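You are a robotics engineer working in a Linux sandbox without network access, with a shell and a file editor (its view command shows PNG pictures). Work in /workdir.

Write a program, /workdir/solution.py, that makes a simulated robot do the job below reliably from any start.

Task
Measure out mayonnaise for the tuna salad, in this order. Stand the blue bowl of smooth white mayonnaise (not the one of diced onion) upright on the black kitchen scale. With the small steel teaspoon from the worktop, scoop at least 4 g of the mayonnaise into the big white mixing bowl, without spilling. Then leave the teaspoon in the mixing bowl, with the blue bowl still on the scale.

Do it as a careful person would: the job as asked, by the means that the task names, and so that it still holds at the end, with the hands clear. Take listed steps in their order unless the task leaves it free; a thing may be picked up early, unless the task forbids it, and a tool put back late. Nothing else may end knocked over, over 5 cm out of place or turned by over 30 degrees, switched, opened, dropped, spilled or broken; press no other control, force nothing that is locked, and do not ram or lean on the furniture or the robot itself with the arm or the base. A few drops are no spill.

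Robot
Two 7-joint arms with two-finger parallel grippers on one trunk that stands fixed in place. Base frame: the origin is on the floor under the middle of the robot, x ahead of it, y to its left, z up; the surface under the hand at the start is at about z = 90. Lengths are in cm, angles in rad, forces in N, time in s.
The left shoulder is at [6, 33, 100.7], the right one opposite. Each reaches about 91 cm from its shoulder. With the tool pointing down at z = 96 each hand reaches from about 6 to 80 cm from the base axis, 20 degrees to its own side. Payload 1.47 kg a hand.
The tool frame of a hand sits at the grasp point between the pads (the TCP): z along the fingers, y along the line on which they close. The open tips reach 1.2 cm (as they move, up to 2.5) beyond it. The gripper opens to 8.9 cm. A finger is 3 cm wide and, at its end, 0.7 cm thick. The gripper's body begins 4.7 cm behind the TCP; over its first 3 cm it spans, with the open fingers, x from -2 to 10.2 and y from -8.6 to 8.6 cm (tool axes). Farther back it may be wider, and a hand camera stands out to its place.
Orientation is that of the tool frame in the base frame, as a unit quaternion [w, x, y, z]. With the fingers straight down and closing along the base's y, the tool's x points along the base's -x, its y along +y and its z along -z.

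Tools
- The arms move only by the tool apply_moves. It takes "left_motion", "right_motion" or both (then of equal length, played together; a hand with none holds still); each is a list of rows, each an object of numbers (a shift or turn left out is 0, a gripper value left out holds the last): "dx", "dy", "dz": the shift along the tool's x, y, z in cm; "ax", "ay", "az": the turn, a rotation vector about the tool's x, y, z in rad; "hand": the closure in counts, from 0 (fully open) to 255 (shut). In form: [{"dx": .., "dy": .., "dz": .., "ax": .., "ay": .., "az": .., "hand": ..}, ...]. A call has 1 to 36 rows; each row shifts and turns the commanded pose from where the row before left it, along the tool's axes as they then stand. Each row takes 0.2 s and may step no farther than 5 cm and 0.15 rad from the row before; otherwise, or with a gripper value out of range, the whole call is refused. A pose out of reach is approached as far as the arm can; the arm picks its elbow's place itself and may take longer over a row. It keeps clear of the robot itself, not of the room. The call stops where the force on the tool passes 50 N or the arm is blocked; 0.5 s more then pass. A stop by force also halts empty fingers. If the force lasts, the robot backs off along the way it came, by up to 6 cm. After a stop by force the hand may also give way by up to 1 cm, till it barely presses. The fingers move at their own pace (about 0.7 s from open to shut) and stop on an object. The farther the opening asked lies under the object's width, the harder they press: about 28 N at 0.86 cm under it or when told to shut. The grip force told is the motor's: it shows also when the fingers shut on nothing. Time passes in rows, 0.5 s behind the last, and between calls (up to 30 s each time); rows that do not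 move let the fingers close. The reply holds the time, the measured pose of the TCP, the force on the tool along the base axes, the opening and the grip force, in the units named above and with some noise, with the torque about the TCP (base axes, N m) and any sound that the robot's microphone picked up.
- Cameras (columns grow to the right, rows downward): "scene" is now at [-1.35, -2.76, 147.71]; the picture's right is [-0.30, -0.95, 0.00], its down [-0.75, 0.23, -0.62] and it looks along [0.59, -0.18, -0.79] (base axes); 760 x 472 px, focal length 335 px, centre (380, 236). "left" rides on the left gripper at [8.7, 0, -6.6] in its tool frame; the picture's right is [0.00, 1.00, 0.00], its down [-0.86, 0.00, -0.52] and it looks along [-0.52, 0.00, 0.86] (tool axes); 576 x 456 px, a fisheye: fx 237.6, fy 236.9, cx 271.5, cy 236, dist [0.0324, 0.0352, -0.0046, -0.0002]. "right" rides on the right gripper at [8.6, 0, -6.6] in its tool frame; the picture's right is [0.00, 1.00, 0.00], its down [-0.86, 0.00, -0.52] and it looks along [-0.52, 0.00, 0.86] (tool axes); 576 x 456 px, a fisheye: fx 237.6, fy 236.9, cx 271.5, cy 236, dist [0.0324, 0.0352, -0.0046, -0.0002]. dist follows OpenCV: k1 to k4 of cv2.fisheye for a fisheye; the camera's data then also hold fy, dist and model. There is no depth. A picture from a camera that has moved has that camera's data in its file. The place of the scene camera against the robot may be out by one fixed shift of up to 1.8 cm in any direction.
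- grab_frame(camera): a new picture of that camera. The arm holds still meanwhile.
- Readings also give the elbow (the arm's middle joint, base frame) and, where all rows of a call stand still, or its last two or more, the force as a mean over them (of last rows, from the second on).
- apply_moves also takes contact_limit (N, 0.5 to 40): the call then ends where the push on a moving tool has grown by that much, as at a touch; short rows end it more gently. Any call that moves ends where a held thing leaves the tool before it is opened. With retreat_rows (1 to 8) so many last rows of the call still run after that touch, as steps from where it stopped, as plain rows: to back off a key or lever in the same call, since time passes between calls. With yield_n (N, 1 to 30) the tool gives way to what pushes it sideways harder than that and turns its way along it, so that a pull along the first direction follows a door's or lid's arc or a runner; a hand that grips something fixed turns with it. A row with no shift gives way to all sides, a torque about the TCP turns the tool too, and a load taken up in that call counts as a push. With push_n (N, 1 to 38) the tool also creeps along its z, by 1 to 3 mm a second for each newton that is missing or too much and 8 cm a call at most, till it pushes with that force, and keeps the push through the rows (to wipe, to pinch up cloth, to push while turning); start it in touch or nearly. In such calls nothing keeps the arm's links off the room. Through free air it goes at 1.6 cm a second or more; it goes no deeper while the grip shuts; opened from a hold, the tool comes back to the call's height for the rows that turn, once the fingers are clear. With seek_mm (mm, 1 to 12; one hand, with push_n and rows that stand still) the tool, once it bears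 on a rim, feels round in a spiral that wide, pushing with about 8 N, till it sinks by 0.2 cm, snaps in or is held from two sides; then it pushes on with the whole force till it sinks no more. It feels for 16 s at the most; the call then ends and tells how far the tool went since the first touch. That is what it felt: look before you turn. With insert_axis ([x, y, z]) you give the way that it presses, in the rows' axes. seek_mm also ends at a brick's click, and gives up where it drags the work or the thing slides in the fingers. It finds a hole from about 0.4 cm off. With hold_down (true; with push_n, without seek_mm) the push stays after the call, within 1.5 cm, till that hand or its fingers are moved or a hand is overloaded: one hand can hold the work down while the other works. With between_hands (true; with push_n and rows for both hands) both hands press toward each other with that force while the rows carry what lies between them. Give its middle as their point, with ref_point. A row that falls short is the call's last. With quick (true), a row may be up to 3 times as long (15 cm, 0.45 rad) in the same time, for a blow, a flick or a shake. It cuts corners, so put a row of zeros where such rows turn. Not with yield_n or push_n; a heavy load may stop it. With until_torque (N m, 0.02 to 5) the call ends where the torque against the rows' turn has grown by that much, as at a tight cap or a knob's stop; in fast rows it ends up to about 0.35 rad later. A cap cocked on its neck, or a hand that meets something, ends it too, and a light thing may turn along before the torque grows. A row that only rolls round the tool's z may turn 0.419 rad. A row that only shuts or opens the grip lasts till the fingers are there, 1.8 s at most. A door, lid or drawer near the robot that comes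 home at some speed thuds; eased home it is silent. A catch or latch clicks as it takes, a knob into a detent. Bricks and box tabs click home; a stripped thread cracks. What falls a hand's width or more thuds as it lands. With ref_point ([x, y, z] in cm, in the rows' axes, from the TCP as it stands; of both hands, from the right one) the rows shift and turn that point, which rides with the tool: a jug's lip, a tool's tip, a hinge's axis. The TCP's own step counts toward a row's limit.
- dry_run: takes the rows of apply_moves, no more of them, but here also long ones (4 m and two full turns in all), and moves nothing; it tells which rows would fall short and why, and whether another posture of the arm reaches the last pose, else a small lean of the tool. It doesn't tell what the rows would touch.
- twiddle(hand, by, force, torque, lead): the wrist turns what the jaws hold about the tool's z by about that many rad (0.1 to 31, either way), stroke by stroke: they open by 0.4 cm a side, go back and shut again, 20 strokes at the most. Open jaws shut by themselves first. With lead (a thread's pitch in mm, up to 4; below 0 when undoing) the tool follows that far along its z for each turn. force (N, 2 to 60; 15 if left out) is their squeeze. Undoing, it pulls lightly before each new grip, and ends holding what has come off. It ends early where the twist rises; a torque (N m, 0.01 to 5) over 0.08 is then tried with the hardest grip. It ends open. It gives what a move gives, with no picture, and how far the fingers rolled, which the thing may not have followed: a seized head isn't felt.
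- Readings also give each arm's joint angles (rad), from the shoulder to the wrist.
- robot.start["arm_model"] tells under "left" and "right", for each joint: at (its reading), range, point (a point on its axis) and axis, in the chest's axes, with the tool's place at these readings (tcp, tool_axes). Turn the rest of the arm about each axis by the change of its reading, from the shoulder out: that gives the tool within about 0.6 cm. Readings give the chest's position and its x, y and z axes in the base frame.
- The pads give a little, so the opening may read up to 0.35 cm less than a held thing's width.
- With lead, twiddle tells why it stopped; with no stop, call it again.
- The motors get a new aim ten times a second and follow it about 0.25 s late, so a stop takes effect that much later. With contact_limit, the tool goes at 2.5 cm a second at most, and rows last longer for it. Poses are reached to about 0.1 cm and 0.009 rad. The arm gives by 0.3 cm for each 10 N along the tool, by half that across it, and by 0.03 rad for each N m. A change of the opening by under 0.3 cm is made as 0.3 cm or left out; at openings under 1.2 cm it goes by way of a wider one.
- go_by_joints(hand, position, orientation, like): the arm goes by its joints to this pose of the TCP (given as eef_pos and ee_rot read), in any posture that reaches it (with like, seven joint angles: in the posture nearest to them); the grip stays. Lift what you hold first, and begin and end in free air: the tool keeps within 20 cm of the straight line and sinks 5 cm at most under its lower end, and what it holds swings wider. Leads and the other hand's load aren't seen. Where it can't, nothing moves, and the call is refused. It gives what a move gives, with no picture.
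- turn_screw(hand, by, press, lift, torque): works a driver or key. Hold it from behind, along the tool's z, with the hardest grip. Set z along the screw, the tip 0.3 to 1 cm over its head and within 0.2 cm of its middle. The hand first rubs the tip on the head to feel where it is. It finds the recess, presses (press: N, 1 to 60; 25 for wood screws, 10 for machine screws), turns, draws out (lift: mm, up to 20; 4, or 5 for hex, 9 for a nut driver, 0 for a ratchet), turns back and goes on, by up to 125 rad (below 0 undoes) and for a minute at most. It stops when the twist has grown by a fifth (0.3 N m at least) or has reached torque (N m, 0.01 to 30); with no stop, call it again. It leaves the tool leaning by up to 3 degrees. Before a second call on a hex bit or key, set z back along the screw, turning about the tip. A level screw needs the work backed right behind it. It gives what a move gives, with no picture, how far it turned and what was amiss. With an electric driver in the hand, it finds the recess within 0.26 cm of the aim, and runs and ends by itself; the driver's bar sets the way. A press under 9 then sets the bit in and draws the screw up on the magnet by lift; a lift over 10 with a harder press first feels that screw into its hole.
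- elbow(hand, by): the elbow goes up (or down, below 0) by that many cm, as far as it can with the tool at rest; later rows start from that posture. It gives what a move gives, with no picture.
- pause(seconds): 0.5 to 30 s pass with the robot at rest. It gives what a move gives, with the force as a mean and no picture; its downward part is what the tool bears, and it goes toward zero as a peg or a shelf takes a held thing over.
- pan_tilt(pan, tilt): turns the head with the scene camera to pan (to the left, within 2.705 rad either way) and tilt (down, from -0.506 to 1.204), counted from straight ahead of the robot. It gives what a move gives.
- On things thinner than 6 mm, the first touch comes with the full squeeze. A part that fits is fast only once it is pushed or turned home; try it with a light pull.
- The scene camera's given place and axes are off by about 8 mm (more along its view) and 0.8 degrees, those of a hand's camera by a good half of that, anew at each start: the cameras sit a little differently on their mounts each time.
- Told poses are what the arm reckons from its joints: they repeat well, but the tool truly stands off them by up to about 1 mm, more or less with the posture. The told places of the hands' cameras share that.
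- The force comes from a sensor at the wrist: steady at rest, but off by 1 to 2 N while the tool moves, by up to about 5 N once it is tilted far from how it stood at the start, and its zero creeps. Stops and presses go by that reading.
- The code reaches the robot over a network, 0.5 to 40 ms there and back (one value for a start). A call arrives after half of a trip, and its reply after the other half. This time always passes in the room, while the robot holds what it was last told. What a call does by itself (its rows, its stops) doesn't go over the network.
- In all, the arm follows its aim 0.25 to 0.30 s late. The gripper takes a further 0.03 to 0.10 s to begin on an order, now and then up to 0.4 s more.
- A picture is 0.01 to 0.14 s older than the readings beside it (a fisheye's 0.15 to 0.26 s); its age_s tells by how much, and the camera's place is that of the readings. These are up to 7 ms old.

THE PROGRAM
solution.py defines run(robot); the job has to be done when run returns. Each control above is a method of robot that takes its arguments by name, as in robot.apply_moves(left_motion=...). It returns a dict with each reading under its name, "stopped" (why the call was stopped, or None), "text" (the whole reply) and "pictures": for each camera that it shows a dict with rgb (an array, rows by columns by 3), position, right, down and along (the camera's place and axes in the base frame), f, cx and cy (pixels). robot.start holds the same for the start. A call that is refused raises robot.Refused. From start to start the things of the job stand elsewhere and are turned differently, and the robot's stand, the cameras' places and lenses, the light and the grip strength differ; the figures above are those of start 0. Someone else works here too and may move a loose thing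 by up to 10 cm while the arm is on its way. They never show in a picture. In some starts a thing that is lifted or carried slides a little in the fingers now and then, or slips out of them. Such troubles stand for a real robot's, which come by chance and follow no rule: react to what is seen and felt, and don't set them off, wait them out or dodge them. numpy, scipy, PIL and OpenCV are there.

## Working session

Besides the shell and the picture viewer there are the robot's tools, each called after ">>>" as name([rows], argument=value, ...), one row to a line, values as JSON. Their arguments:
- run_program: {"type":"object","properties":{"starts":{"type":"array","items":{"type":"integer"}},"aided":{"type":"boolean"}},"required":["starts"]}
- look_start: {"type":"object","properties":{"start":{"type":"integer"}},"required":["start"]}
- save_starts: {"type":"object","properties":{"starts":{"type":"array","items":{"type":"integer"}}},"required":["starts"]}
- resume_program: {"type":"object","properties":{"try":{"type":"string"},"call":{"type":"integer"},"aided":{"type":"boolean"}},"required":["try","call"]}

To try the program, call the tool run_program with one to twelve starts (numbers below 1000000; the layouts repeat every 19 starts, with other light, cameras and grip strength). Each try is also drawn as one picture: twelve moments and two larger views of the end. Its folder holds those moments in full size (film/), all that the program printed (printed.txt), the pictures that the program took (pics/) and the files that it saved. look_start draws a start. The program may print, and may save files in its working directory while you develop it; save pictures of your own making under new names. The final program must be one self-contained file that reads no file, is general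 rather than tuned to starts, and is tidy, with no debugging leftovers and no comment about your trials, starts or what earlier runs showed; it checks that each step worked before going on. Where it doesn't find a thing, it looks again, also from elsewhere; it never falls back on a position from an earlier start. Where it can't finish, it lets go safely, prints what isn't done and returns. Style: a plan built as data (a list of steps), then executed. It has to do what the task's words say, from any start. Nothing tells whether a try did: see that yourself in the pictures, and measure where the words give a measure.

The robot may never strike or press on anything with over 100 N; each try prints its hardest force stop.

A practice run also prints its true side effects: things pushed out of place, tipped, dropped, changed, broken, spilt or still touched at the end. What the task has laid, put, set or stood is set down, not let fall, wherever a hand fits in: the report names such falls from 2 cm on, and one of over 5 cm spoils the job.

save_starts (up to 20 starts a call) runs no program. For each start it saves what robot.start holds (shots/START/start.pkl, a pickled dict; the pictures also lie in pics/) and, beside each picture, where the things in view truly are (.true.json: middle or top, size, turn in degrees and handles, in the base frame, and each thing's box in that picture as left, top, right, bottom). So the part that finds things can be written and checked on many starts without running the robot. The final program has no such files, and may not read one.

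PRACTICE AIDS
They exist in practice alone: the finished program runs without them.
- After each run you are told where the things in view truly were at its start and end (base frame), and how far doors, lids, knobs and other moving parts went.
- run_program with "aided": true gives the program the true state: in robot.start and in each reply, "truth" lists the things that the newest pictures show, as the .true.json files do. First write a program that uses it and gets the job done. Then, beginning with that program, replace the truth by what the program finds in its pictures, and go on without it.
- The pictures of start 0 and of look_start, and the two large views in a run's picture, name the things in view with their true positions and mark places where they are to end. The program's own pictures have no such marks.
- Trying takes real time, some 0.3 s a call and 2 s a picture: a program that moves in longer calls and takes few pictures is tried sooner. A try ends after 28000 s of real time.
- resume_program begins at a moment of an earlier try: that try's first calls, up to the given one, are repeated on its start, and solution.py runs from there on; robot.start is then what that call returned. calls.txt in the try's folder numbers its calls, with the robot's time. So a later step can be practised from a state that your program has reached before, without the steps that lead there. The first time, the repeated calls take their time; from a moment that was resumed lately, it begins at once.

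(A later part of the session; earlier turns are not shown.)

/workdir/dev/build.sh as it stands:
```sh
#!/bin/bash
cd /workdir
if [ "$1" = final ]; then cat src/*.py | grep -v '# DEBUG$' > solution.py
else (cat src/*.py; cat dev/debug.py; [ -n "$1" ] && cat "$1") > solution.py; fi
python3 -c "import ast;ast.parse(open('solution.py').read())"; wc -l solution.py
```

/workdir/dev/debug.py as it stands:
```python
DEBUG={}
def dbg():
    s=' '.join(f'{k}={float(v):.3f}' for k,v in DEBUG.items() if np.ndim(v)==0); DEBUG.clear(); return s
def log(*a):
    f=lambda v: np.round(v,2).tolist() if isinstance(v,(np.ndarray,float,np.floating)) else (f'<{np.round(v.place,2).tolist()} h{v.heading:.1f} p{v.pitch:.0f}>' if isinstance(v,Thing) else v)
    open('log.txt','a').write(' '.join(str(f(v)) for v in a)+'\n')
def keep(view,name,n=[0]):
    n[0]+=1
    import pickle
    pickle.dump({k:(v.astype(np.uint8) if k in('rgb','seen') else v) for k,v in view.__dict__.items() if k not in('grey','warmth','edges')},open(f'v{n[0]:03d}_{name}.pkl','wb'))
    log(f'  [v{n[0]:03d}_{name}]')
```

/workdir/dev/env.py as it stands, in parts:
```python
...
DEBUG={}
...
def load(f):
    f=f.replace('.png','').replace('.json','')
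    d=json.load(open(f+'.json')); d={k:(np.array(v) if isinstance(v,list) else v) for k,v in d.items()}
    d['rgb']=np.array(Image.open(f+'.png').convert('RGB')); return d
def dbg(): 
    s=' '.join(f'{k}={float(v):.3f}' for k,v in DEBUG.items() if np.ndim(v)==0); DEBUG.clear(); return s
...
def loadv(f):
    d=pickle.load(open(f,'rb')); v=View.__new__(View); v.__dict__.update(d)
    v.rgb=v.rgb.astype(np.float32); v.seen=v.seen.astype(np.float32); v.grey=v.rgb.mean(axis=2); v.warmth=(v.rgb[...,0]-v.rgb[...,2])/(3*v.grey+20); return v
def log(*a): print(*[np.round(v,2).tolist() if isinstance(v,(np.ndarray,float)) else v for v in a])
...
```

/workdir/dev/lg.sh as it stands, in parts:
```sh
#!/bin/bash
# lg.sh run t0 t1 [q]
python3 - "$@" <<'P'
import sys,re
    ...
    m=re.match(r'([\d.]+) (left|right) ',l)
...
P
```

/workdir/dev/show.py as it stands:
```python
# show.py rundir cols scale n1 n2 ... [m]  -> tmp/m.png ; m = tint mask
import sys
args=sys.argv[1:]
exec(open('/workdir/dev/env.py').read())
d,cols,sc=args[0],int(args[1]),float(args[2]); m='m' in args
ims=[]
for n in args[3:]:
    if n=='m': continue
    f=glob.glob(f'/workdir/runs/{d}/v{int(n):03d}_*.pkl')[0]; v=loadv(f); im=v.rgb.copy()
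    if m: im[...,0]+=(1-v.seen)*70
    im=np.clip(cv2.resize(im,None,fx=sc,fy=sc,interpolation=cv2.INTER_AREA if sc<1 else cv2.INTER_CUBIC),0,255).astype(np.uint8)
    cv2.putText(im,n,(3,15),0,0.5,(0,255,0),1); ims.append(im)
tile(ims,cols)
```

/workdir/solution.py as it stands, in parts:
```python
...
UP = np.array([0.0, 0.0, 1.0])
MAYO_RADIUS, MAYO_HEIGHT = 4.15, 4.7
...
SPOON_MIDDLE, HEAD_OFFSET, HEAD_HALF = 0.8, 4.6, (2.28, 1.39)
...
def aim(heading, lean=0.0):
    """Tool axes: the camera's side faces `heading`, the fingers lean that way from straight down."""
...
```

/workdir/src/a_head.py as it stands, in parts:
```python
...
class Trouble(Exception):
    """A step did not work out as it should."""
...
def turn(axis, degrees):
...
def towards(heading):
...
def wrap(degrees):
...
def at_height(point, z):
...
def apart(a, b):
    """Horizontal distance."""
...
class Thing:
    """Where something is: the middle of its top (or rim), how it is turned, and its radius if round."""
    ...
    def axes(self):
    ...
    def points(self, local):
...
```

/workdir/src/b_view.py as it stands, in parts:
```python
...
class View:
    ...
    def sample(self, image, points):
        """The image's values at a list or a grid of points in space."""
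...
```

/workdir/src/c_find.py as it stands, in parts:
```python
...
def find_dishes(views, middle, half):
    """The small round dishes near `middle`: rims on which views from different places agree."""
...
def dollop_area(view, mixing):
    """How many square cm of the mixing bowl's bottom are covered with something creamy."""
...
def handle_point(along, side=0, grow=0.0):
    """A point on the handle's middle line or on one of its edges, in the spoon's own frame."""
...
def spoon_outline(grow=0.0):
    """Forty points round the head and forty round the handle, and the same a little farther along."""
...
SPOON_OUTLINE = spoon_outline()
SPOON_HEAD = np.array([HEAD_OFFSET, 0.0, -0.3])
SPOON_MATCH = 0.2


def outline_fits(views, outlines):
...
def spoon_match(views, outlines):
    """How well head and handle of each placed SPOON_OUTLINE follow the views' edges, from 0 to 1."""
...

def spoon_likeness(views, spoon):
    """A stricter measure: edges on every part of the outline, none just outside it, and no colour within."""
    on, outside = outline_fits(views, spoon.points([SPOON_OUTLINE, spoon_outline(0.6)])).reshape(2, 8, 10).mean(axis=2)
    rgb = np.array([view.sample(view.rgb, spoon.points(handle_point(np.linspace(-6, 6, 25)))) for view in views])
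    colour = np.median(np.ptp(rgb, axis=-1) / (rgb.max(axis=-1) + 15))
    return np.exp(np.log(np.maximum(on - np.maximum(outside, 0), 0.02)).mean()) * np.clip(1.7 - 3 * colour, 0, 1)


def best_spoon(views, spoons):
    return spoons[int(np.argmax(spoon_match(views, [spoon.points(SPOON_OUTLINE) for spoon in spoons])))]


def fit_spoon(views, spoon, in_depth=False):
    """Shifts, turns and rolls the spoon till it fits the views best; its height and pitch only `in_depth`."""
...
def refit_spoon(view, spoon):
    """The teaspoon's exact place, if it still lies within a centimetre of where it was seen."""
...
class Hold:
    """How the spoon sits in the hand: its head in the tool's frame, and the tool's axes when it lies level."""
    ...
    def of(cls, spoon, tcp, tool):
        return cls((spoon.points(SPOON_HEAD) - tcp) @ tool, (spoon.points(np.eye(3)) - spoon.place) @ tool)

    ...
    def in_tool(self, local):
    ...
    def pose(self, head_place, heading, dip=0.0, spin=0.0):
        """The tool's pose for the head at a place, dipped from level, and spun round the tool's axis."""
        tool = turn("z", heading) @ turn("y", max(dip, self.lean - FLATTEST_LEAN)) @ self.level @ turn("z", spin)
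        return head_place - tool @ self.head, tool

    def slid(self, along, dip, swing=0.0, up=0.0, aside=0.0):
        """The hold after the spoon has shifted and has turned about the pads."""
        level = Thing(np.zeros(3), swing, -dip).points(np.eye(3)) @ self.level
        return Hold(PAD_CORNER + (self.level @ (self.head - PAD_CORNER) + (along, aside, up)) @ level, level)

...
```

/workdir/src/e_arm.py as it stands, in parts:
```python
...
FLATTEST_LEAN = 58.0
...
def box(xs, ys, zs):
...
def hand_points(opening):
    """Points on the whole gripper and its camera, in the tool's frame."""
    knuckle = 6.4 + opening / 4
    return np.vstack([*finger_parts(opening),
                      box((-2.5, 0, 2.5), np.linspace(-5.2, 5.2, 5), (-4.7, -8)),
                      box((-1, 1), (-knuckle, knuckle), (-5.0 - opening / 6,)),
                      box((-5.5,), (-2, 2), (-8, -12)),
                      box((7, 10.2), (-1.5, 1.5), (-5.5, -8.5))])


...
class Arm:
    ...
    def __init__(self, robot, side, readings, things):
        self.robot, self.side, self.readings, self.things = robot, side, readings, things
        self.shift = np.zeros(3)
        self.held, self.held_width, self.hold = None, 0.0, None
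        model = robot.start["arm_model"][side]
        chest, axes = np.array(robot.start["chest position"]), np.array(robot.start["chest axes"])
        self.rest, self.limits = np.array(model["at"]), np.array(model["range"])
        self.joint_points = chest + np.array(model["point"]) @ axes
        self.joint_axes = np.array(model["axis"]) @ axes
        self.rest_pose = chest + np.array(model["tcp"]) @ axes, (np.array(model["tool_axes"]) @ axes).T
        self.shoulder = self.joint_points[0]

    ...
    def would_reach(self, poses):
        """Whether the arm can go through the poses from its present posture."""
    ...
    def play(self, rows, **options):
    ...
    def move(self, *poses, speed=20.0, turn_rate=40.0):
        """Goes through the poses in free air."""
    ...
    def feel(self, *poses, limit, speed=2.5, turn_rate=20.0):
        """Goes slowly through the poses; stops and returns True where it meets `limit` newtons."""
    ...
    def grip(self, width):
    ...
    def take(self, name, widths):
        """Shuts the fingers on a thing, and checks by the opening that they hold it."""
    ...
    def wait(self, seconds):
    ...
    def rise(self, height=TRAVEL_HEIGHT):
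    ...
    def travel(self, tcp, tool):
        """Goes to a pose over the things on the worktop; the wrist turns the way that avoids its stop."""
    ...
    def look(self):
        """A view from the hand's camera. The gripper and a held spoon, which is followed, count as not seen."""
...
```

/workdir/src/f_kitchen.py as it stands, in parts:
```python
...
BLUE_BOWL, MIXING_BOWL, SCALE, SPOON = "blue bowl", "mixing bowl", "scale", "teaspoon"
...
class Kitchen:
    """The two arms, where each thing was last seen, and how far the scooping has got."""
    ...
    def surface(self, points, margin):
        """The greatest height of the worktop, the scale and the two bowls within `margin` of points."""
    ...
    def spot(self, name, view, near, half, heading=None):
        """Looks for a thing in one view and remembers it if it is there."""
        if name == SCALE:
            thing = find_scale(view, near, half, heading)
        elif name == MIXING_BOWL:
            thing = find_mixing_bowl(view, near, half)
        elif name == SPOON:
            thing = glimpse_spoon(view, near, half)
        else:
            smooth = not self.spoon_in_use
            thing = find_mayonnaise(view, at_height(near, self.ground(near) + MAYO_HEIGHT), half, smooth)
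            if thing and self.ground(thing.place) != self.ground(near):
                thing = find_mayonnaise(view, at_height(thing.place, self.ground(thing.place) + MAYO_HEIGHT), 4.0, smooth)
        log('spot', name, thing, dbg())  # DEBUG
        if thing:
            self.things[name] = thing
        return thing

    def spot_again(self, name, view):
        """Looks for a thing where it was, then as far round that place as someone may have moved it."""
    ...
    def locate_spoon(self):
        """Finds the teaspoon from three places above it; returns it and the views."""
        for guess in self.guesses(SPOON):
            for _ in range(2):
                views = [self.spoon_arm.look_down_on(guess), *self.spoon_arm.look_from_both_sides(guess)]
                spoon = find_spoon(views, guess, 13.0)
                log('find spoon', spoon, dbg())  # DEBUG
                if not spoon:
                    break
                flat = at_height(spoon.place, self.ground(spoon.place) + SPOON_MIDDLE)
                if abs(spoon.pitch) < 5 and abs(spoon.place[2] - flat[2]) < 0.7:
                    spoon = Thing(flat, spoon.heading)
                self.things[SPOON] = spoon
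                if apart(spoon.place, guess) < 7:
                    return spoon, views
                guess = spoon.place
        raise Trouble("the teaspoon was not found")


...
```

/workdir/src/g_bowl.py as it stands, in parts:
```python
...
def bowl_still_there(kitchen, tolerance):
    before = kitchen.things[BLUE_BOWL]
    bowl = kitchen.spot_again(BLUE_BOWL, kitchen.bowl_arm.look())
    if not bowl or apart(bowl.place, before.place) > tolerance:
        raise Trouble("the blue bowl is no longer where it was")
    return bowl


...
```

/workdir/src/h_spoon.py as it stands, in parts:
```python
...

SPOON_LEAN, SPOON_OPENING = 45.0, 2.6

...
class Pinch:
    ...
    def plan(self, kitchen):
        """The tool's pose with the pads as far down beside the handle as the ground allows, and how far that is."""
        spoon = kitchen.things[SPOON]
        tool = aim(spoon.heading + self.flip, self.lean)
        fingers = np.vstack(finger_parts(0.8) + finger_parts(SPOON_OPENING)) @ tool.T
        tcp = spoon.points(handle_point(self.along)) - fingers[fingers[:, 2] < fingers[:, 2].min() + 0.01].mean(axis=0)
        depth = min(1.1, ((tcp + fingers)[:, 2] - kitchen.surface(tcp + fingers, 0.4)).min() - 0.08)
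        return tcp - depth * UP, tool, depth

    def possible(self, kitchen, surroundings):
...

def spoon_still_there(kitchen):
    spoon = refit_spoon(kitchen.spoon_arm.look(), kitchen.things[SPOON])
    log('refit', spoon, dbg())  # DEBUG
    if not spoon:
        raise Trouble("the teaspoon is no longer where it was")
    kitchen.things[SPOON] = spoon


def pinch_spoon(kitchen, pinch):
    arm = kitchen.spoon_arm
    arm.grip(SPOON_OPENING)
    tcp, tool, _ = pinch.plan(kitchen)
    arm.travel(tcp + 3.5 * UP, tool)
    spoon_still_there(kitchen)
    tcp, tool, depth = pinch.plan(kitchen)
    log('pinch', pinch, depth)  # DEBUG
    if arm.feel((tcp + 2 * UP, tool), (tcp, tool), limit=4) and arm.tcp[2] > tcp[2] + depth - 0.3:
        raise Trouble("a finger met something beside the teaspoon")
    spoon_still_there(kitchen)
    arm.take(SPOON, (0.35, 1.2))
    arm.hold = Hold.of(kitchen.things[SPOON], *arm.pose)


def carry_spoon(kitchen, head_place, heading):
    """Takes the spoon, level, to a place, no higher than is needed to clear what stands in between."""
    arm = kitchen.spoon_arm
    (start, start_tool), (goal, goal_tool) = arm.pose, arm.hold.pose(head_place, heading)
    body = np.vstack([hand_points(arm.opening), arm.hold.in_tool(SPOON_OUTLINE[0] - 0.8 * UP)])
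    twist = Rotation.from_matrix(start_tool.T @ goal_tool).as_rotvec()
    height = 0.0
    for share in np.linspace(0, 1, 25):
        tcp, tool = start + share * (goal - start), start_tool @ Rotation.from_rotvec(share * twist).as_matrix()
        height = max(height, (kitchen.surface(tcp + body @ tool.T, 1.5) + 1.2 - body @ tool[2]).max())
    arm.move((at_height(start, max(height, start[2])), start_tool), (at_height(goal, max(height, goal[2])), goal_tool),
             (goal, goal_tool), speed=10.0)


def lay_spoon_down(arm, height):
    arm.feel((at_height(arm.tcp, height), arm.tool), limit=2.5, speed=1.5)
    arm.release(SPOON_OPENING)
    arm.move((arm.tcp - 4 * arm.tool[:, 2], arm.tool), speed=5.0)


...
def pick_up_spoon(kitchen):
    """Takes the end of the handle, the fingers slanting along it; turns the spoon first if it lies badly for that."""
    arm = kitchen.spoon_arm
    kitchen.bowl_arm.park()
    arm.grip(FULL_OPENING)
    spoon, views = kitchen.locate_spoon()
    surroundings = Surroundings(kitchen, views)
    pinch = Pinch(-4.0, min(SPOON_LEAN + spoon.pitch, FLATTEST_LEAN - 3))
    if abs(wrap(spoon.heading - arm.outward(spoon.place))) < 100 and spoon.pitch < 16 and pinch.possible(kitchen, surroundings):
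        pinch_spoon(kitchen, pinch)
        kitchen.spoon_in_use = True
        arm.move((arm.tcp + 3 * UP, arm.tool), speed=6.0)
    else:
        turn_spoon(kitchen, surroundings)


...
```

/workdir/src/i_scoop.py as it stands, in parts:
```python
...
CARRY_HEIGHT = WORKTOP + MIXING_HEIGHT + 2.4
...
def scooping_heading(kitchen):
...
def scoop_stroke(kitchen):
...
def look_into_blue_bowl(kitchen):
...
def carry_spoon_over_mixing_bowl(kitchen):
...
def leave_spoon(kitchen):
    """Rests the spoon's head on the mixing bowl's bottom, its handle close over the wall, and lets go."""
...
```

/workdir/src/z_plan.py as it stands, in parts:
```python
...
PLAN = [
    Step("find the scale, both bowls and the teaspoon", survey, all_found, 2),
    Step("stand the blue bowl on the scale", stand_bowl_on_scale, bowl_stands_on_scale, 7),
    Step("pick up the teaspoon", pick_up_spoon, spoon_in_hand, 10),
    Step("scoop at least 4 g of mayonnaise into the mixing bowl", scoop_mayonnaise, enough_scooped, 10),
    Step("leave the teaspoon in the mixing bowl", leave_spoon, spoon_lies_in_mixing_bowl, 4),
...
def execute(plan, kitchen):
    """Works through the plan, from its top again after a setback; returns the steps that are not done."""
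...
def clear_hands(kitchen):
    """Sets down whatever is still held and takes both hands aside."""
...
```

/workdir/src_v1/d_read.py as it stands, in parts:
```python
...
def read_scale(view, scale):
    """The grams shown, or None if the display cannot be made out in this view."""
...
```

```bash
cd /workdir && python3 - <<'P'
def sub(p,a,b):
    s=open(p).read(); assert s.count(a)==1,(p,a,s.count(a)); open(p,'w').write(s.replace(a,b))
def between(p,a,b,new):
    s=open(p).read(); i=s.index(a); j=s.index(b,i+1) if b else len(s); open(p,'w').write(s[:i]+new+s[j:])
open('dev/ed.py','w').write('''def sub(p,a,b):
    s=open(p).read(); assert s.count(a)==1,(p,a,s.count(a)); open(p,'w').write(s.replace(a,b))
def between(p,a,b,new):
    s=open(p).read(); i=s.index(a); j=s.index(b,i+1) if b else len(s); open(p,'w').write(s[:i]+new+s[j:])
A,B,C,D,E,F,G,H,I,Z=['/workdir/src/'+n+'.py' for n in 'a_head b_view c_find d_read e_arm f_kitchen g_bowl h_spoon i_scoop z_plan'.split()]
''')
exec(open('dev/ed.py').read())
between(C,'def spoon_likeness','def best_spoon','''def spoon_likeness(views, spoon):
    """A stricter measure: edges all round and few just outside, no colour within, the same ground on both sides."""
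    on, outside = outline_fits(views, spoon.points([SPOON_OUTLINE, spoon_outline(0.6)])).reshape(2, 8, 10).mean(axis=2)
    steel, ground = (np.array([view.sample(view.rgb, spoon.points(local)) for view in views])
                     for local in (handle_point(np.linspace(-6, 6, 25)), spoon_outline(0.9)[0].reshape(2, 40, 3)))
    colour = np.median(np.ptp(steel, axis=-1) / (steel.max(axis=-1) + 15))
    opposite = ground[:, :, ::-1]
    unlike = np.median(np.abs(ground - opposite).sum(axis=-1) / ((ground + opposite).sum(axis=-1) + 60))
    edges = np.exp(np.log(np.maximum(on - np.maximum(outside, 0) / 2, 0.02)).mean())
    return edges * np.clip(1.7 - 3 * colour, 0, 1) * np.clip(1.5 - 6 * unlike, 0, 1)


''')
sub(C,'SPOON_MATCH = 0.2\n','SPOON_MATCH = 0.25\n')
between(F,'                flat = at_height(spoon.place','                self.things[SPOON] = spoon','''                level = at_height(spoon.place, self.ground(spoon.place) + SPOON_MIDDLE)
                flat, match = fit_spoon(views, Thing(level, spoon.heading))
                if abs(spoon.place[2] - level[2]) < 1.3 and match > 0.85 * spoon_match(views, spoon.points(SPOON_OUTLINE)):
                    spoon = flat
''')
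sub(F,'''                self.things[SPOON] = spoon
''','''                spoon = self.things[SPOON] = replace(spoon, roll=0.0)
''')
sub(F,"smooth = not self.spoon_in_use\n","smooth = np.max(half) > MAYO_RADIUS and not self.spoon_in_use\n")
sub(G,"bowl = kitchen.spot_again(BLUE_BOWL, kitchen.bowl_arm.look())","bowl = kitchen.spot(BLUE_BOWL, kitchen.bowl_arm.look(), before.place, 3.0)")
# spoon pinch with roll
sub(H,'SPOON_LEAN, SPOON_OPENING = 45.0, 2.6','SPOON_LEAN, SPOON_OPENING = 45.0, 2.0\nSTEADY_ROLL = 9.0  # a handle that is pinched more aslant than this rolls over between the pads')
sub(H,'''        tool = aim(spoon.heading + self.flip, self.lean)
''','''        roll = np.radians(spoon.roll) if abs(spoon.roll) > STEADY_ROLL else 0.0
        tool = Rotation.from_rotvec(roll * spoon.axes[0]).as_matrix() @ aim(spoon.heading + self.flip, self.lean)
''')
between(H,'def spoon_still_there','def carry_spoon','''def spoon_still_there(kitchen):
    spoon = refit_spoon(kitchen.spoon_arm.look(), kitchen.things[SPOON])
    log('refit', spoon, spoon and spoon.roll, dbg())  # DEBUG
    if not spoon:
        raise Trouble("the teaspoon is no longer where it was")
    kitchen.things[SPOON] = spoon
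    return spoon


def hover_over_spoon(kitchen, pinch):
    tcp, tool, _ = pinch.plan(kitchen)
    kitchen.spoon_arm.grip(SPOON_OPENING)
    kitchen.spoon_arm.travel(tcp + 3.5 * UP, tool)
    return spoon_still_there(kitchen)


def pinch_spoon(kitchen, pinch):
    arm, (tcp, tool, depth) = kitchen.spoon_arm, pinch.plan(kitchen)
    log('pinch', pinch, depth)  # DEBUG
    if arm.feel((tcp + 2 * UP, tool), (tcp, tool), limit=4) and arm.tcp[2] > tcp[2] + depth - 0.3:
        raise Trouble("a finger met something beside the teaspoon")
    spoon = spoon_still_there(kitchen)
    arm.take(SPOON, (0.45, 1.2))
    arm.hold = Hold.of(replace(spoon, roll=spoon.roll * (abs(spoon.roll) > STEADY_ROLL)), *arm.pose)


''')
sub(C,"(spoon.points(np.eye(3)) - spoon.place) @ tool)","spoon.axes @ tool)")
sub(C,"Thing(np.zeros(3), swing, -dip).points(np.eye(3)) @ self.level","Thing(np.zeros(3), swing, -dip).axes @ self.level")
sub(H,'''    pinch_spoon(kitchen, pinch)
    try:
        carry_spoon''','''    hover_over_spoon(kitchen, pinch)
    pinch_spoon(kitchen, pinch)
    try:
        carry_spoon''')
sub(H,'''    if abs(wrap(spoon.heading - arm.outward(spoon.place))) < 100 and spoon.pitch < 16 and pinch.possible(kitchen, surroundings):
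''','''    if (abs(wrap(spoon.heading - arm.outward(spoon.place))) < 100 and spoon.pitch < 16
            and pinch.possible(kitchen, surroundings) and abs(hover_over_spoon(kitchen, pinch).roll) < STEADY_ROLL):
''')
between(H,'def carry_spoon','def lay_spoon_down','''def clear_height(kitchen, tcp, tool):
    """The least height for this pose at which the hand and the spoon in it stay well above everything."""
    arm = kitchen.spoon_arm
    body = np.vstack([hand_points(arm.opening), arm.hold.in_tool(SPOON_OUTLINE[0] - 0.8 * UP)]) @ tool.T
    return (kitchen.surface(tcp + body, 1.5) + 1.2 - body[:, 2]).max()


def carry_spoon(kitchen, head_place, heading):
    """Takes the spoon, level, to a place, no higher than is needed to clear what stands in between."""
    arm = kitchen.spoon_arm
    (start, start_tool), (goal, goal_tool) = arm.pose, arm.hold.pose(head_place, heading)
    twist = Rotation.from_matrix(start_tool.T @ goal_tool).as_rotvec()
    height = max(clear_height(kitchen, start + share * (goal - start), start_tool @ Rotation.from_rotvec(share * twist).as_matrix())
                 for share in np.linspace(0, 1, 25))
    arm.move((at_height(start, max(height, start[2])), start_tool), (at_height(goal, max(height, goal[2])), goal_tool),
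             (goal, goal_tool), speed=10.0)


''')
sub(E,"box((7, 10.2), (-1.5, 1.5)","box((4.5, 7, 10.2), (-1.5, 1.5)")
sub(C,'''        tool = turn("z", heading) @ turn("y", max(dip, self.lean - FLATTEST_LEAN)) @ self.level @ turn("z", spin)
''','''        dip = dip if spin else max(dip, self.lean - FLATTEST_LEAN)
        tool = turn("z", heading) @ turn("y", dip) @ self.level @ turn("z", spin)
''')
P
cat > dev/x1.py <<'P'
def run(robot):
    kitchen = Kitchen(robot)
    execute(PLAN[:3], kitchen)
    arm = kitchen.spoon_arm
    def rd(tag):
        view = arm.look(); scale = kitchen.spot_again(SCALE, view); g = scale and read_scale(view, scale); dbg()
        print(tag, g, end='; ')
    for tilt in (110, 120, 110, 120, 128):
        heading = scooping_heading(kitchen)
        carry_spoon(kitchen, kitchen.things[BLUE_BOWL].place - 7.5 * towards(heading) + 2.5 * UP, heading)
        look_into_blue_bowl(kitchen); rd('before')
        arm.move(scoop_stroke(kitchen)[0], speed=12.0)
        arm.feel(*scoop_stroke(kitchen), limit=4, speed=2.0, turn_rate=17.0)
        rd('1.8'); arm.wait(4); rd('1.8 later')
        carry_spoon(kitchen, kitchen.things[BLUE_BOWL].place + 6 * UP, heading); rd('6')
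        mixing = carry_spoon_over_mixing_bowl(kitchen)
        outward = arm.outward(mixing.place)
        spot = mixing.place - 2.3 * towards(outward) + 1.2 * towards(outward + 90)
        poses = [arm.hold.pose(at_height(spot, CARRY_HEIGHT - 4.2 * s), outward, (2 * arm.hold.lean - tilt) * s * s, 180 * s) for s in np.linspace(0, 1, 10)]
        up = [max(0, clear_height(kitchen, *p) - p[0][2]) for p in poses]
        poses = [(p[0] + u * UP, p[1]) for p, u in zip(poses, up)]
        print('tilt', tilt, np.round(up, 1), arm.would_reach(poses))
        if not arm.would_reach(poses): break
        arm.move(*poses, speed=10.0); log('TILT', tilt)
        arm.look(); arm.wait(3); arm.look()
        u, d = (dict(zip(("dx", "dy", "dz"), map(float, rise * arm.tool[2]))) for rise in (7, -7))
        arm.play([u, d] * 2 + [{}] * 3, quick=True); arm.look()
        aside = 4.5 * towards(outward - 100)
        arm.move(*poses[-2::-1], (poses[0][0] + aside, poses[0][1]), speed=10.0)
        view = arm.look(); print('  dollop', dollop_area(view, kitchen.spot_again(MIXING_BOWL, view))); DEBUG.clear()
    leave_spoon(kitchen); arm.look(); log('EXPECT', kitchen.things[SPOON]); arm.rise(); arm.look()
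    clear_hands(kitchen)
P
dev/build.sh dev/x1.py
cat > tmp/a.py <<'P'
exec(open('/workdir/dev/env.py').read())
new=edge_field
def old(rgb):
    light = np.sqrt(rgb + 8)
    squared = ((cv2.Scharr(light, -1, 0, 1) + 1j * cv2.Scharr(light, -1, 1, 0)) ** 2).sum(axis=2)
    return (squared / (np.abs(squared) + 900)).astype(np.complex64)
for d in sorted(glob.glob('runs/012_*')):
    V=[loadv(glob.glob(f'{d}/v{n:03d}*')[0]) for n in (2,3,4)]
    b=np.array([o for o in V[0].truth if o['name']=='mayonnaise bowl'][0]['centre'])
    for edge_field in (old,new):
        print(d[9:],[(np.round(x.place-at_height(b,90),1).tolist(),round(float(x.radius),2),round(float(x.heading),2)) for x in sorted(find_dishes(V,b,14.0),key=lambda x:apart(x.place,b)) if apart(x.place,b)<12])
P
python3 tmp/a.py | sed 's/, /,/g'
```

```text
1563 solution.py
start0 [([-0.3,0.2,3.4],4.4,0.8),([1.7,-7.6,3.8],3.65,0.85),([-6.8,5.1,1.8],4.1,0.79),([0.6,8.8,4.2],4.25,0.57),([9.6,2.4,5.4],6.05,0.86),([-5.5,9.8,6.6],2.9,0.34)]
start0 [([-0.2,0.2,3.0],4.4,0.81),([1.7,-7.6,3.8],3.65,0.84),([-6.8,5.1,1.8],4.1,0.8),([0.6,8.8,4.2],4.25,0.55),([9.6,2.4,5.4],6.05,0.87),([-5.5,9.8,6.6],2.9,0.33)]
start1 [([0.0,0.0,4.2],4.4,0.79),([1.8,-7.8,3.8],3.65,0.8),([-6.6,5.0,1.8],4.1,0.75),([0.6,8.5,4.6],4.25,0.54),([9.6,2.2,5.8],6.05,0.85),([-5.4,9.6,7.0],2.9,0.33)]
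start1 [([0.0,-0.1,3.8],4.1,0.82),([1.8,-7.8,3.8],3.65,0.81),([-6.6,5.0,1.8],4.25,0.79),([0.6,8.5,4.6],4.25,0.54),([9.6,2.2,5.8],6.05,0.88),([-5.4,9.6,7.0],2.9,0.34)]
start11 [([-0.2,0.1,3.8],4.4,0.81),([1.7,-7.6,3.8],3.65,0.86),([-6.8,5.1,1.8],4.1,0.78),([0.6,8.7,4.2],4.25,0.58),([9.6,2.4,5.4],6.05,0.81),([-5.7,9.8,6.6],3.05,0.39)]
start11 [([-0.3,0.1,3.4],4.25,0.8),([1.7,-7.6,3.8],3.65,0.83),([-6.8,5.1,1.8],4.1,0.78),([0.5,8.8,4.2],4.25,0.55),([9.6,2.4,5.4],6.05,0.81),([-5.7,9.8,6.6],3.05,0.37)]
start6 [([0.0,0.1,3.8],4.4,0.82),([1.8,-7.6,3.8],3.65,0.84),([-6.6,5.1,1.8],4.1,0.74),([0.6,8.8,4.2],4.25,0.58),([9.8,2.4,5.4],6.05,0.88),([-5.4,9.9,6.6],3.05,0.39)]
start6 [([0.0,0.1,3.8],4.4,0.81),([1.8,-7.6,3.8],3.65,0.82),([-6.6,5.1,1.8],4.1,0.74),([0.6,8.8,4.2],4.25,0.56),([9.8,2.4,5.4],6.05,0.88),([-5.4,9.9,6.6],3.05,0.38)]
```

>>> run_program(starts=[11], aided=true)

```text
start 11: the program crashed; ended at 37 s after 26 calls; force stops 0; side effects: none; picture: runs/013_start11/film.png
truly, at the start (base frame, cm): mayonnaise bowl middle [69.4, -3.5, 92.3], turned -90.0 degrees; kitchen scale pan top [45.8, 6.0, 91.8], turned -90.0 degrees; teaspoon middle [40.2, 22.0, 90.7], turned -7.0 degrees; mixing bowl middle [46.0, -18.0, 95.0], turned -90.0 degrees; kitchen scale middle [44.0, 6.0, 90.9], turned -90.0 degrees; kitchen scale tare button middle [35.4, 0.5, 91.9], slid to -0.0 (shut 0.0, open 0.2); gherkin piece middle [62.9, 9.1, 92.9], turned -108.0 degrees; gherkin bowl middle [63.5, 9.3, 92.0], turned -90.0 degrees; gherkin piece middle [64.5, 8.1, 92.6], turned -119.0 degrees; anchovy fillet middle [61.5, 0.9, 91.2], turned -91.0 degrees; anchovy fillet middle [62.4, 2.6, 91.4], turned -90.0 degrees; anchovy dish middle [62.9, 1.5, 91.1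], turned -90.0 degrees; anchovy fillet middle [62.9, 0.9, 91.2], turned -93.0 degrees; anchovy fillet middle [63.4, 2.8, 91.1], turned -90.0 degrees; anchovy fillet middle [63.3, 1.8, 91.3], turned -88.0 degrees; chilli sauce dish middle [69.2, 9.4, 95.7], turned -90.0 degrees
truly, at the end (base frame, cm): mayonnaise bowl middle [69.4, -3.5, 92.3], turned -90.0 degrees; kitchen scale pan top [45.8, 6.0, 91.8], turned -90.0 degrees; teaspoon middle [40.2, 22.0, 90.7], turned -7.0 degrees; mixing bowl middle [46.0, -18.0, 95.0], turned -90.0 degrees; anchovy fillet middle [63.6, 0.2, 90.9], turned -93.0 degrees; mint bowl middle [71.3, -11.3, 92.0], turned -90.0 degrees; anchovy fillet middle [63.4, 0.6, 91.4], turned -90.0 degrees; anchovy fillet middle [62.9, 0.9, 91.2], turned -93.0 degrees; anchovy fillet middle [62.1, -0.6, 90.7], turned -98.0 degrees; anchovy dish middle [62.9, 1.5, 91.1], turned -90.0 degrees; anchovy fillet middle [63.3, 1.8, 91.3], turned -88.0 degrees; anchovy fillet middle [61.5, 0.9, 91.2], turned -91.0 degrees; onion bowl middle [70.1, 5.3, 92.3], turned -90.0 degrees; anchovy fillet middle [63.7, 3.3, 91.0], turned -86.0 degrees; anchovy fillet middle [63.4, 2.8, 91.1], turned -90.0 degrees; anchovy fillet middle [62.4, 2.6, 91.4], turned -90.0 degrees
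truly, parts that move: kitchen scale tare button slides from 0 (shut) to 2 (open) mm: -0 at the start, -0 to -0 on the way, -0 at the end
Traceback (most recent call last):
  File "solution.py", line 1534, in run
    execute(PLAN[:3], kitchen)
    ~~~~~~~^^^^^^^^^^^^^^^^^^^
  File "solution.py", line 1488, in execute
    step.action(kitchen)
    ~~~~~~~~~~~^^^^^^^^^
  File "solution.py", line 1136, in stand_bowl_on_scale
    carry_bowl_over_pan(kitchen, *grip_bowl(kitchen))
                                  ~~~~~~~~~^^^^^^^^^
  File "solution.py", line 1083, in grip_bowl
    tcp, tool = bowl_grasp(bowl_still_there(kitchen, 1.5), heading)
                           ~~~~~~~~~~~~~~~~^^^^^^^^^^^^^^
  File "solution.py", line 1065, in bowl_still_there
    bowl = kitchen.spot(BLUE_BOWL, kitchen.bowl_arm.look(), before.place, 3.0)
  File "solution.py", line 926, in spot
    thing = find_mayonnaise(view, at_height(near, self.ground(near) + MAYO_HEIGHT), half, smooth)
  File "solution.py", line 261, in find_mayonnaise
    score = within(grid, middle, half) * np.clip(blueness, 0, 0.3) * brightness / 255 * np.exp(-smooth * (grain / 0.035) ** 2)
                                                                                               ^^^^^^^
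TypeError: The numpy boolean negative, the `-` operator, is not supported, use the `~` operator or the logical_not function instead.
```

```bash
cd /workdir && python3 - <<'P'
exec(open('dev/ed.py').read())
sub(C,"np.exp(-smooth * (grain / 0.035) ** 2)","np.exp(-(smooth * grain / 0.035) ** 2)")
P
dev/build.sh dev/x1.py; python3 -m pyflakes solution.py 2>&1 | head -3
```

```text
1563 solution.py
python3.13: No module named pyflakes
```

>>> run_program(starts=[11], aided=true)

```text
start 11: the program crashed; ended at 179 s after 126 calls; force stops 0; side effects: spilled 10 ml or g; teaspoon is still touched; something was spilt; picture: runs/014_start11/film.png
truly, at the start (base frame, cm): mayonnaise bowl middle [69.4, -3.5, 92.3], turned -90.0 degrees; kitchen scale pan top [45.8, 6.0, 91.8], turned -90.0 degrees; teaspoon middle [40.2, 22.0, 90.7], turned -7.0 degrees; mixing bowl middle [46.0, -18.0, 95.0], turned -90.0 degrees; kitchen scale middle [44.0, 6.0, 90.9], turned -90.0 degrees; kitchen scale tare button middle [35.4, 0.5, 91.9], slid to -0.0 (shut 0.0, open 0.2); gherkin piece middle [62.9, 9.1, 92.9], turned -108.0 degrees; gherkin bowl middle [63.5, 9.3, 92.0], turned -90.0 degrees; gherkin piece middle [64.5, 8.1, 92.6], turned -119.0 degrees; anchovy fillet middle [61.5, 0.9, 91.2], turned -91.0 degrees; anchovy fillet middle [62.4, 2.6, 91.4], turned -90.0 degrees; anchovy dish middle [62.9, 1.5, 91.1], turned -90.0 degrees; anchovy fillet middle [62.9, 0.9, 91.2], turned -93.0 degrees; anchovy fillet middle [63.4, 2.8, 91.1], turned -90.0 degrees; anchovy fillet middle [63.3, 1.8, 91.3], turned -88.0 degrees; chilli sauce dish middle [69.2, 9.4, 95.7], turned -90.0 degrees
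truly, at the end (base frame, cm): mayonnaise bowl middle [45.0, 6.5, 94.1], turned -89.0 degrees; kitchen scale pan top [45.8, 6.0, 91.8], turned -90.0 degrees; teaspoon middle [42.4, 10.5, 102.6], turned -54.0 degrees; mixing bowl middle [46.0, -18.0, 95.0], turned -90.0 degrees; kitchen scale middle [44.0, 6.0, 90.9], turned -90.0 degrees; kitchen scale tare button middle [35.4, 0.5, 91.9], slid to -0.0 (shut 0.0, open 0.2); gherkin piece middle [62.2, 10.6, 92.7], turned 126.0 degrees; gherkin piece middle [62.9, 9.1, 92.9], turned -108.0 degrees; gherkin piece middle [62.7, 7.1, 92.9], turned -19.0 degrees; gherkin piece middle [63.4, 11.3, 93.1], turned 54.0 degrees; gherkin piece middle [63.1, 7.8, 92.8], turned -129.0 degrees; gherkin piece middle [63.9, 10.0, 92.8], turned -69.0 degrees; gherkin bowl middle [63.5, 9.3, 92.0], turned -90.0 degrees; gherkin piece middle [64.7, 11.2, 93.0], turned 23.0 degrees; gherkin piece middle [64.5, 8.1, 92.6], turned -119.0 degrees; anchovy fillet middle [62.4, 2.6, 91.4], turned -90.0 degrees
truly, parts that move: kitchen scale tare button slides from 0 (shut) to 2 (open) mm: -0 at the start, -0 to -0 on the way, -0 at the end
before 212; 1.8 212; 1.8 later 212; 6 203; tilt 110 [0 0 0 0 0 0 0 0 0 0] True
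  dollop 0.0
before 203; Traceback (most recent call last):
  File "<frozen runpy>", line 203, in _run_module_as_main
  File "<frozen runpy>", line 88, in _run_code
  File "solution.py", line 1543, in run
    arm.move(scoop_stroke(kitchen)[0], speed=12.0)
    ~~~~~~~~^^^^^^^^^^^^^^^^^^^^^^^^^^^^^^^^^^^^^^
  File "solution.py", line 790, in move
    raise Trouble(f"the {self.side} hand did not get where it should ({stopped or 'out of reach'})")
<run_path>.Trouble: the left hand did not get where it should (out of reach)
```

```bash
cd /workdir && dev/lg.sh 014_start11 128 200 q | cut -c1-200; grep -c . runs/014_start11/calls.txt; ls runs/014_start11/*.pkl | tail -9 | xargs -n1 basename | tr '\n' ' '; python3 dev/show.py 014_start11 4 0.75 25 27 28 29 30 31 32 33
```

```text
131.0 L[40.15,13.95,100.72] F [1.4,0.2,-1.0] w 0.84 q [0.05,-0.7,0.27,2.74,1.09,0.73,-1.41] el [-9.0,32.0,126.0] [v023_left]
   hold [-0.0,-1.2,0.0,0.0,0.0] 0.61 0.54 [4.97,-0.04,8.03] 43.13
spot scale <[44.0,6.15,91.8] h-0.4> score=0.669 edge=1.292 [v024_left]
   hold [0.05,0.0,0.0,0.0,-0.03] 0.61 0.6 [5.01,-0.01,8.07] 43.13
spot scale <[43.95,6.15,91.8] h-0.4> score=0.656 edge=1.297
139.6 L[39.88,14.28,105.0] F [1.3,0.4,-0.6] w 0.84 q [0.01,-0.76,0.25,2.65,0.94,0.87,-1.28] el [-10.0,32.0,126.0] [v025_left]
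   hold [-0.05,0.6,0.3,0.0,0.03] 0.69 0.58 [4.91,-0.09,8.09] 43.72
spot scale <[43.9,6.0,91.8] h-0.8> score=0.672 edge=1.314
144.1 L[37.94,-7.42,104.85] F [1.3,0.6,-0.5] w 0.84 q [-0.05,-0.48,0.92,2.39,1.0,0.43,-0.77] el [-5.0,28.0,128.0] [v026_left]
   hold [-0.0,0.0,0.0,0.0,0.0] 0.6 0.6 [4.91,-0.09,8.09] 43.72
spot mixing bowl <[45.9,-18.25,100.0]> score=0.771 edge=2.300
152.6 L[42.23,-11.32,106.06] F [1.7,0.8,-0.5] w 0.84 q [1.38,-0.06,-0.54,2.49,-0.15,-0.46,-3.08] el [9.0,31.0,130.0]
TILT 110 [v027_left]
   hold [0.15,-5.4,0.3,0.1,-0.03] 0.21 0.0 [5.64,-0.11,7.52] 38.32 [v028_left]
   hold [0.05,-6.0,-0.6,0.0,-0.06] 0.22 0.0 [5.56,0.06,7.46] 37.73
160.6 L[42.27,-11.29,106.07] F [1.8,0.8,-0.8] w 0.84 q [0.79,-0.05,0.02,2.49,-0.24,-0.46,-2.98] el [9.0,30.0,130.0] [v029_left]
   hold [-0.0,-7.2,0.3,0.0,-0.03] 0.22 0.0 [5.63,-0.1,7.29] 36.52
169.2 L[35.91,-10.54,104.73] F [1.4,0.7,-0.3] w 0.84 q [2.2,0.1,-1.31,1.82,-2.95,-0.53,3.02] el [8.0,26.0,130.0] [v030_left]
   hold [-0.0,-1.2,-2.1,0.0,0.15] 0.67 0.51 [5.04,0.08,7.97] 42.53
spot mixing bowl <[45.85,-18.05,100.0]> score=0.811 edge=2.510
174.9 L[35.66,20.31,101.47] F [1.0,0.4,-0.4] w 0.84 q [2.36,0.46,-2.7,2.54,-2.08,-1.13,1.25] el [1.0,25.0,129.0] [v031_left]
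   hold [-0.05,0.0,0.0,0.0,0.0] 0.55 0.52 [5.0,0.08,7.93] 42.53
spot blue bowl <[44.9,6.55,96.5]> score=0.194 grain=0.029 bright=195.932 blue=0.252 edge=0.088 [v032_left]
   hold [-0.0,0.0,0.0,0.0,0.0] 0.56 0.56 [5.0,0.08,7.93] 42.53
spot scale <[43.95,5.95,91.8] h0.8> score=0.552 edge=1.393
179.3 L[41.63,11.43,107.6] F [0.3,-0.2,-0.1] w 0.84 q [1.07,0.54,-0.88,1.2,-2.81,-1.66,2.44] el [18.0,19.0,124.0]
126
v024_left.pkl v025_left.pkl v026_left.pkl v027_left.pkl v028_left.pkl v029_left.pkl v030_left.pkl v031_left.pkl v032_left.pkl Traceback (most recent call last):
  File "/workdir/dev/show.py", line 9, in <module>
    f=glob.glob(f'/workdir/runs/{d}/v{int(n):03d}_*.pkl')[0]; v=loadv(f); im=v.rgb.copy()
      ~~~~~~~~~~~~~~~~~~~~~~~~~~~~~~~~~~~~~~~~~~~~~~~~~~~^^^
IndexError: list index out of range
```

View /workdir/tmp/m.png

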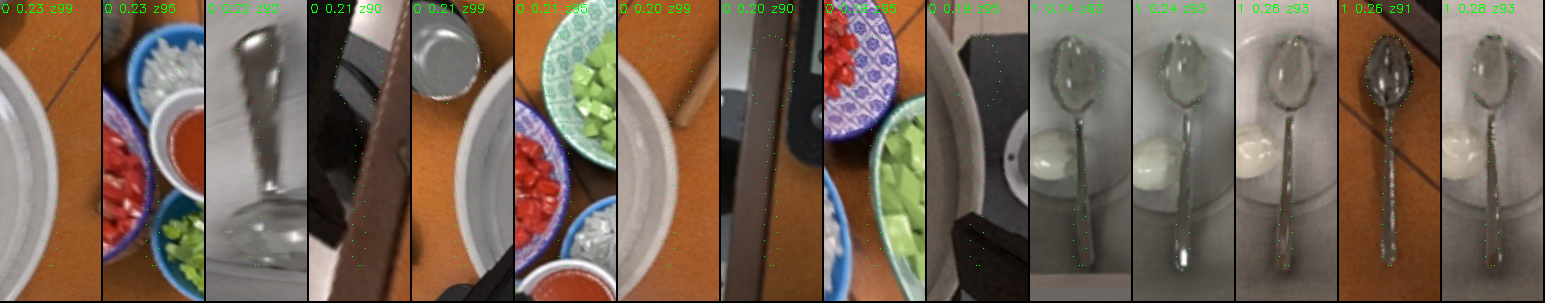

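```bash
cd /workdir; python3 dev/show.py 014_start11 3 0.75 25 26 27 28 29 30; tail -22 runs/014_start11/calls.txt | cut -c1-100
```

```text
105 145.1 s pause
106 145.1 s grab_frame
107 145.3 s dry_run
108 145.3 s dry_run
109 152.6 s apply_moves
110 153.6 s pause
111 153.6 s grab_frame
112 157.3 s pause
113 158.3 s pause
114 158.3 s grab_frame
115 160.6 s apply_moves
116 161.6 s pause
117 161.6 s grab_frame
118 169.2 s apply_moves
119 170.2 s pause
120 170.2 s grab_frame
121 174.9 s apply_moves
122 175.9 s pause
123 175.9 s grab_frame
124 177.1 s pause
125 177.1 s grab_frame
126 179.3 s apply_moves
```

View /workdir/tmp/m.png

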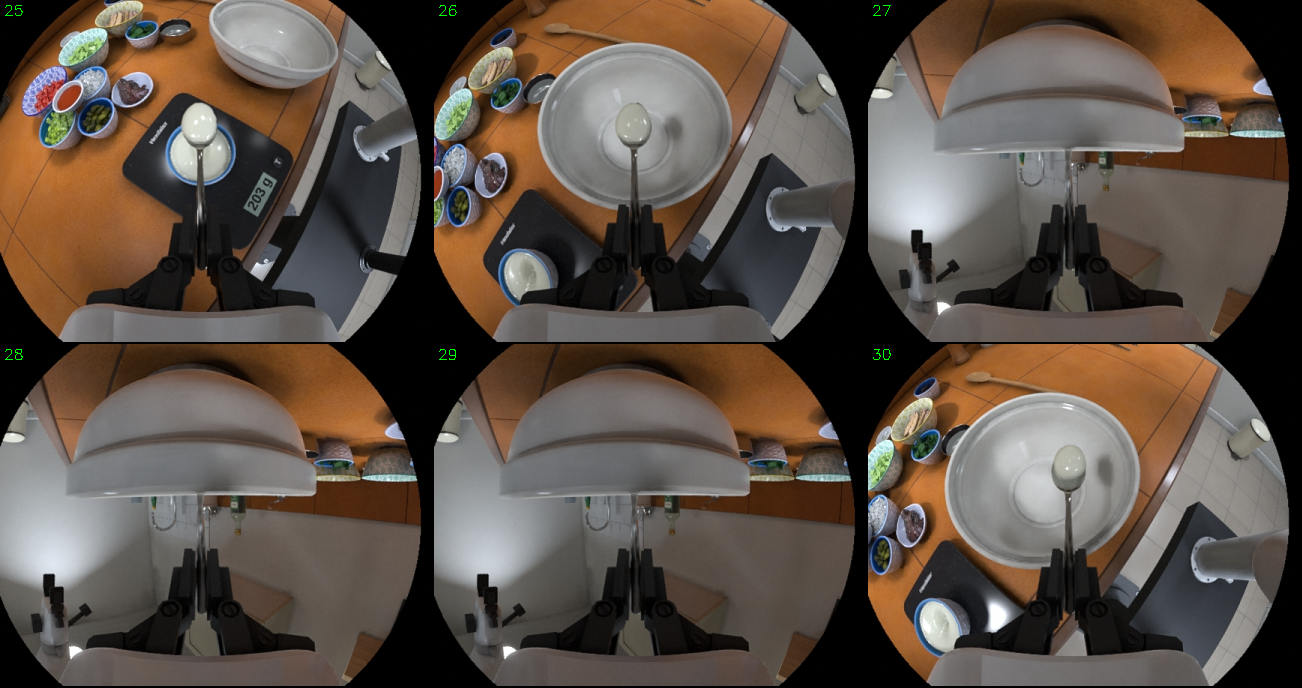

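```bash
cd /workdir
python3 - <<'P'
import pickle,numpy as np
s=pickle.load(open('shots/11/start.pkl','rb'))
def L(x): return {k:L(v) for k,v in x.items()} if isinstance(x,dict) else np.asarray(x).tolist()
open('dev/model11.py','w').write('MODEL='+repr({k:L(s[k]) for k in ('arm_model','chest position','chest axes')})+'\n')
print(s['arm_model']['left']['range'])
P
grep calib runs/014_start11/log.txt
cat > dev/x2.py <<'P'
def setup(robot):
    for k,v in MODEL.items(): robot.start.setdefault(k,v)
    kitchen = Kitchen(robot); arm = kitchen.spoon_arm
    kitchen.things.update({MIXING_BOWL:Thing(np.array([45.9,-18.25,100.]),radius=10.9),BLUE_BOWL:Thing(np.array([44.9,6.55,96.5]),radius=4.15),SCALE:Thing(np.array([44,6,91.8]))})
    arm.shift=np.array(SHIFT); arm.held=SPOON; arm.held_width=0.84; arm.hold=Hold(np.array([4.91,-0.09,8.09]),aim(0,43.7)); kitchen.spoon_in_use=True
    return kitchen,arm
def tip(kitchen,tilt):
    arm=kitchen.spoon_arm; mixing=kitchen.things[MIXING_BOWL]; outward = arm.outward(mixing.place)
    spot = mixing.place - 2.3 * towards(outward) + 1.2 * towards(outward + 90)
    poses = [arm.hold.pose(at_height(spot, CARRY_HEIGHT - 4.2 * s), outward-20, (2 * arm.hold.lean - tilt) * s, -180 * s) for s in np.linspace(0, 1, 10)]
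    arm.move(*poses, speed=10.0); return poses
def shake(arm,a,n):
    u, d = (dict(zip(("dx", "dy", "dz"), map(float, rise * arm.tool[2]))) for rise in (a, -a))
    print(arm.play([u, d] * n + [{}] * 3, quick=True),arm.readings['time_s'])
def refill(kitchen):
    arm=kitchen.spoon_arm; heading = scooping_heading(kitchen)
    carry_spoon(kitchen, kitchen.things[BLUE_BOWL].place + 6 * UP, heading)
    arm.move(scoop_stroke(kitchen)[0], speed=12.0)
    arm.feel(*scoop_stroke(kitchen), limit=4, speed=2.0, turn_rate=17.0)
    carry_spoon(kitchen, kitchen.things[BLUE_BOWL].place + 6 * UP, heading)
    view = arm.look(); scale = kitchen.spot_again(SCALE, view); print('g',read_scale(view, scale)); dbg()
def run(robot):
    kitchen,arm=setup(robot)
    for k in range(3):
        poses=tip(kitchen,92); arm.look()
        for a,n in ((10,2),(14,2),(14,4)): shake(arm,a,n); arm.look()
        arm.move(*poses[-2::-1], speed=10.0); arm.look()
        if k<2: refill(kitchen)
P
(cat dev/model11.py; echo "SHIFT=$(grep 'calib left' runs/014_start11/log.txt | grep -o '\[.*\]')") > dev/m11.py; cat dev/m11.py dev/x2.py > tmp/x.py; dev/build.sh tmp/x.py
```

```text
[[-3.05433, 3.05433], [-2.02458, 2.05949], [-3.05433, 3.05433], [-0.05236, 3.15905], [-3.05433, 3.05433], [-1.65806, 3.10669], [-3.05433, 3.05433]]
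calib left [0.3, -0.3, -0.18] 3.63
calib right [0.42, 0.24, 0.68] 4.11
1561 solution.py
```

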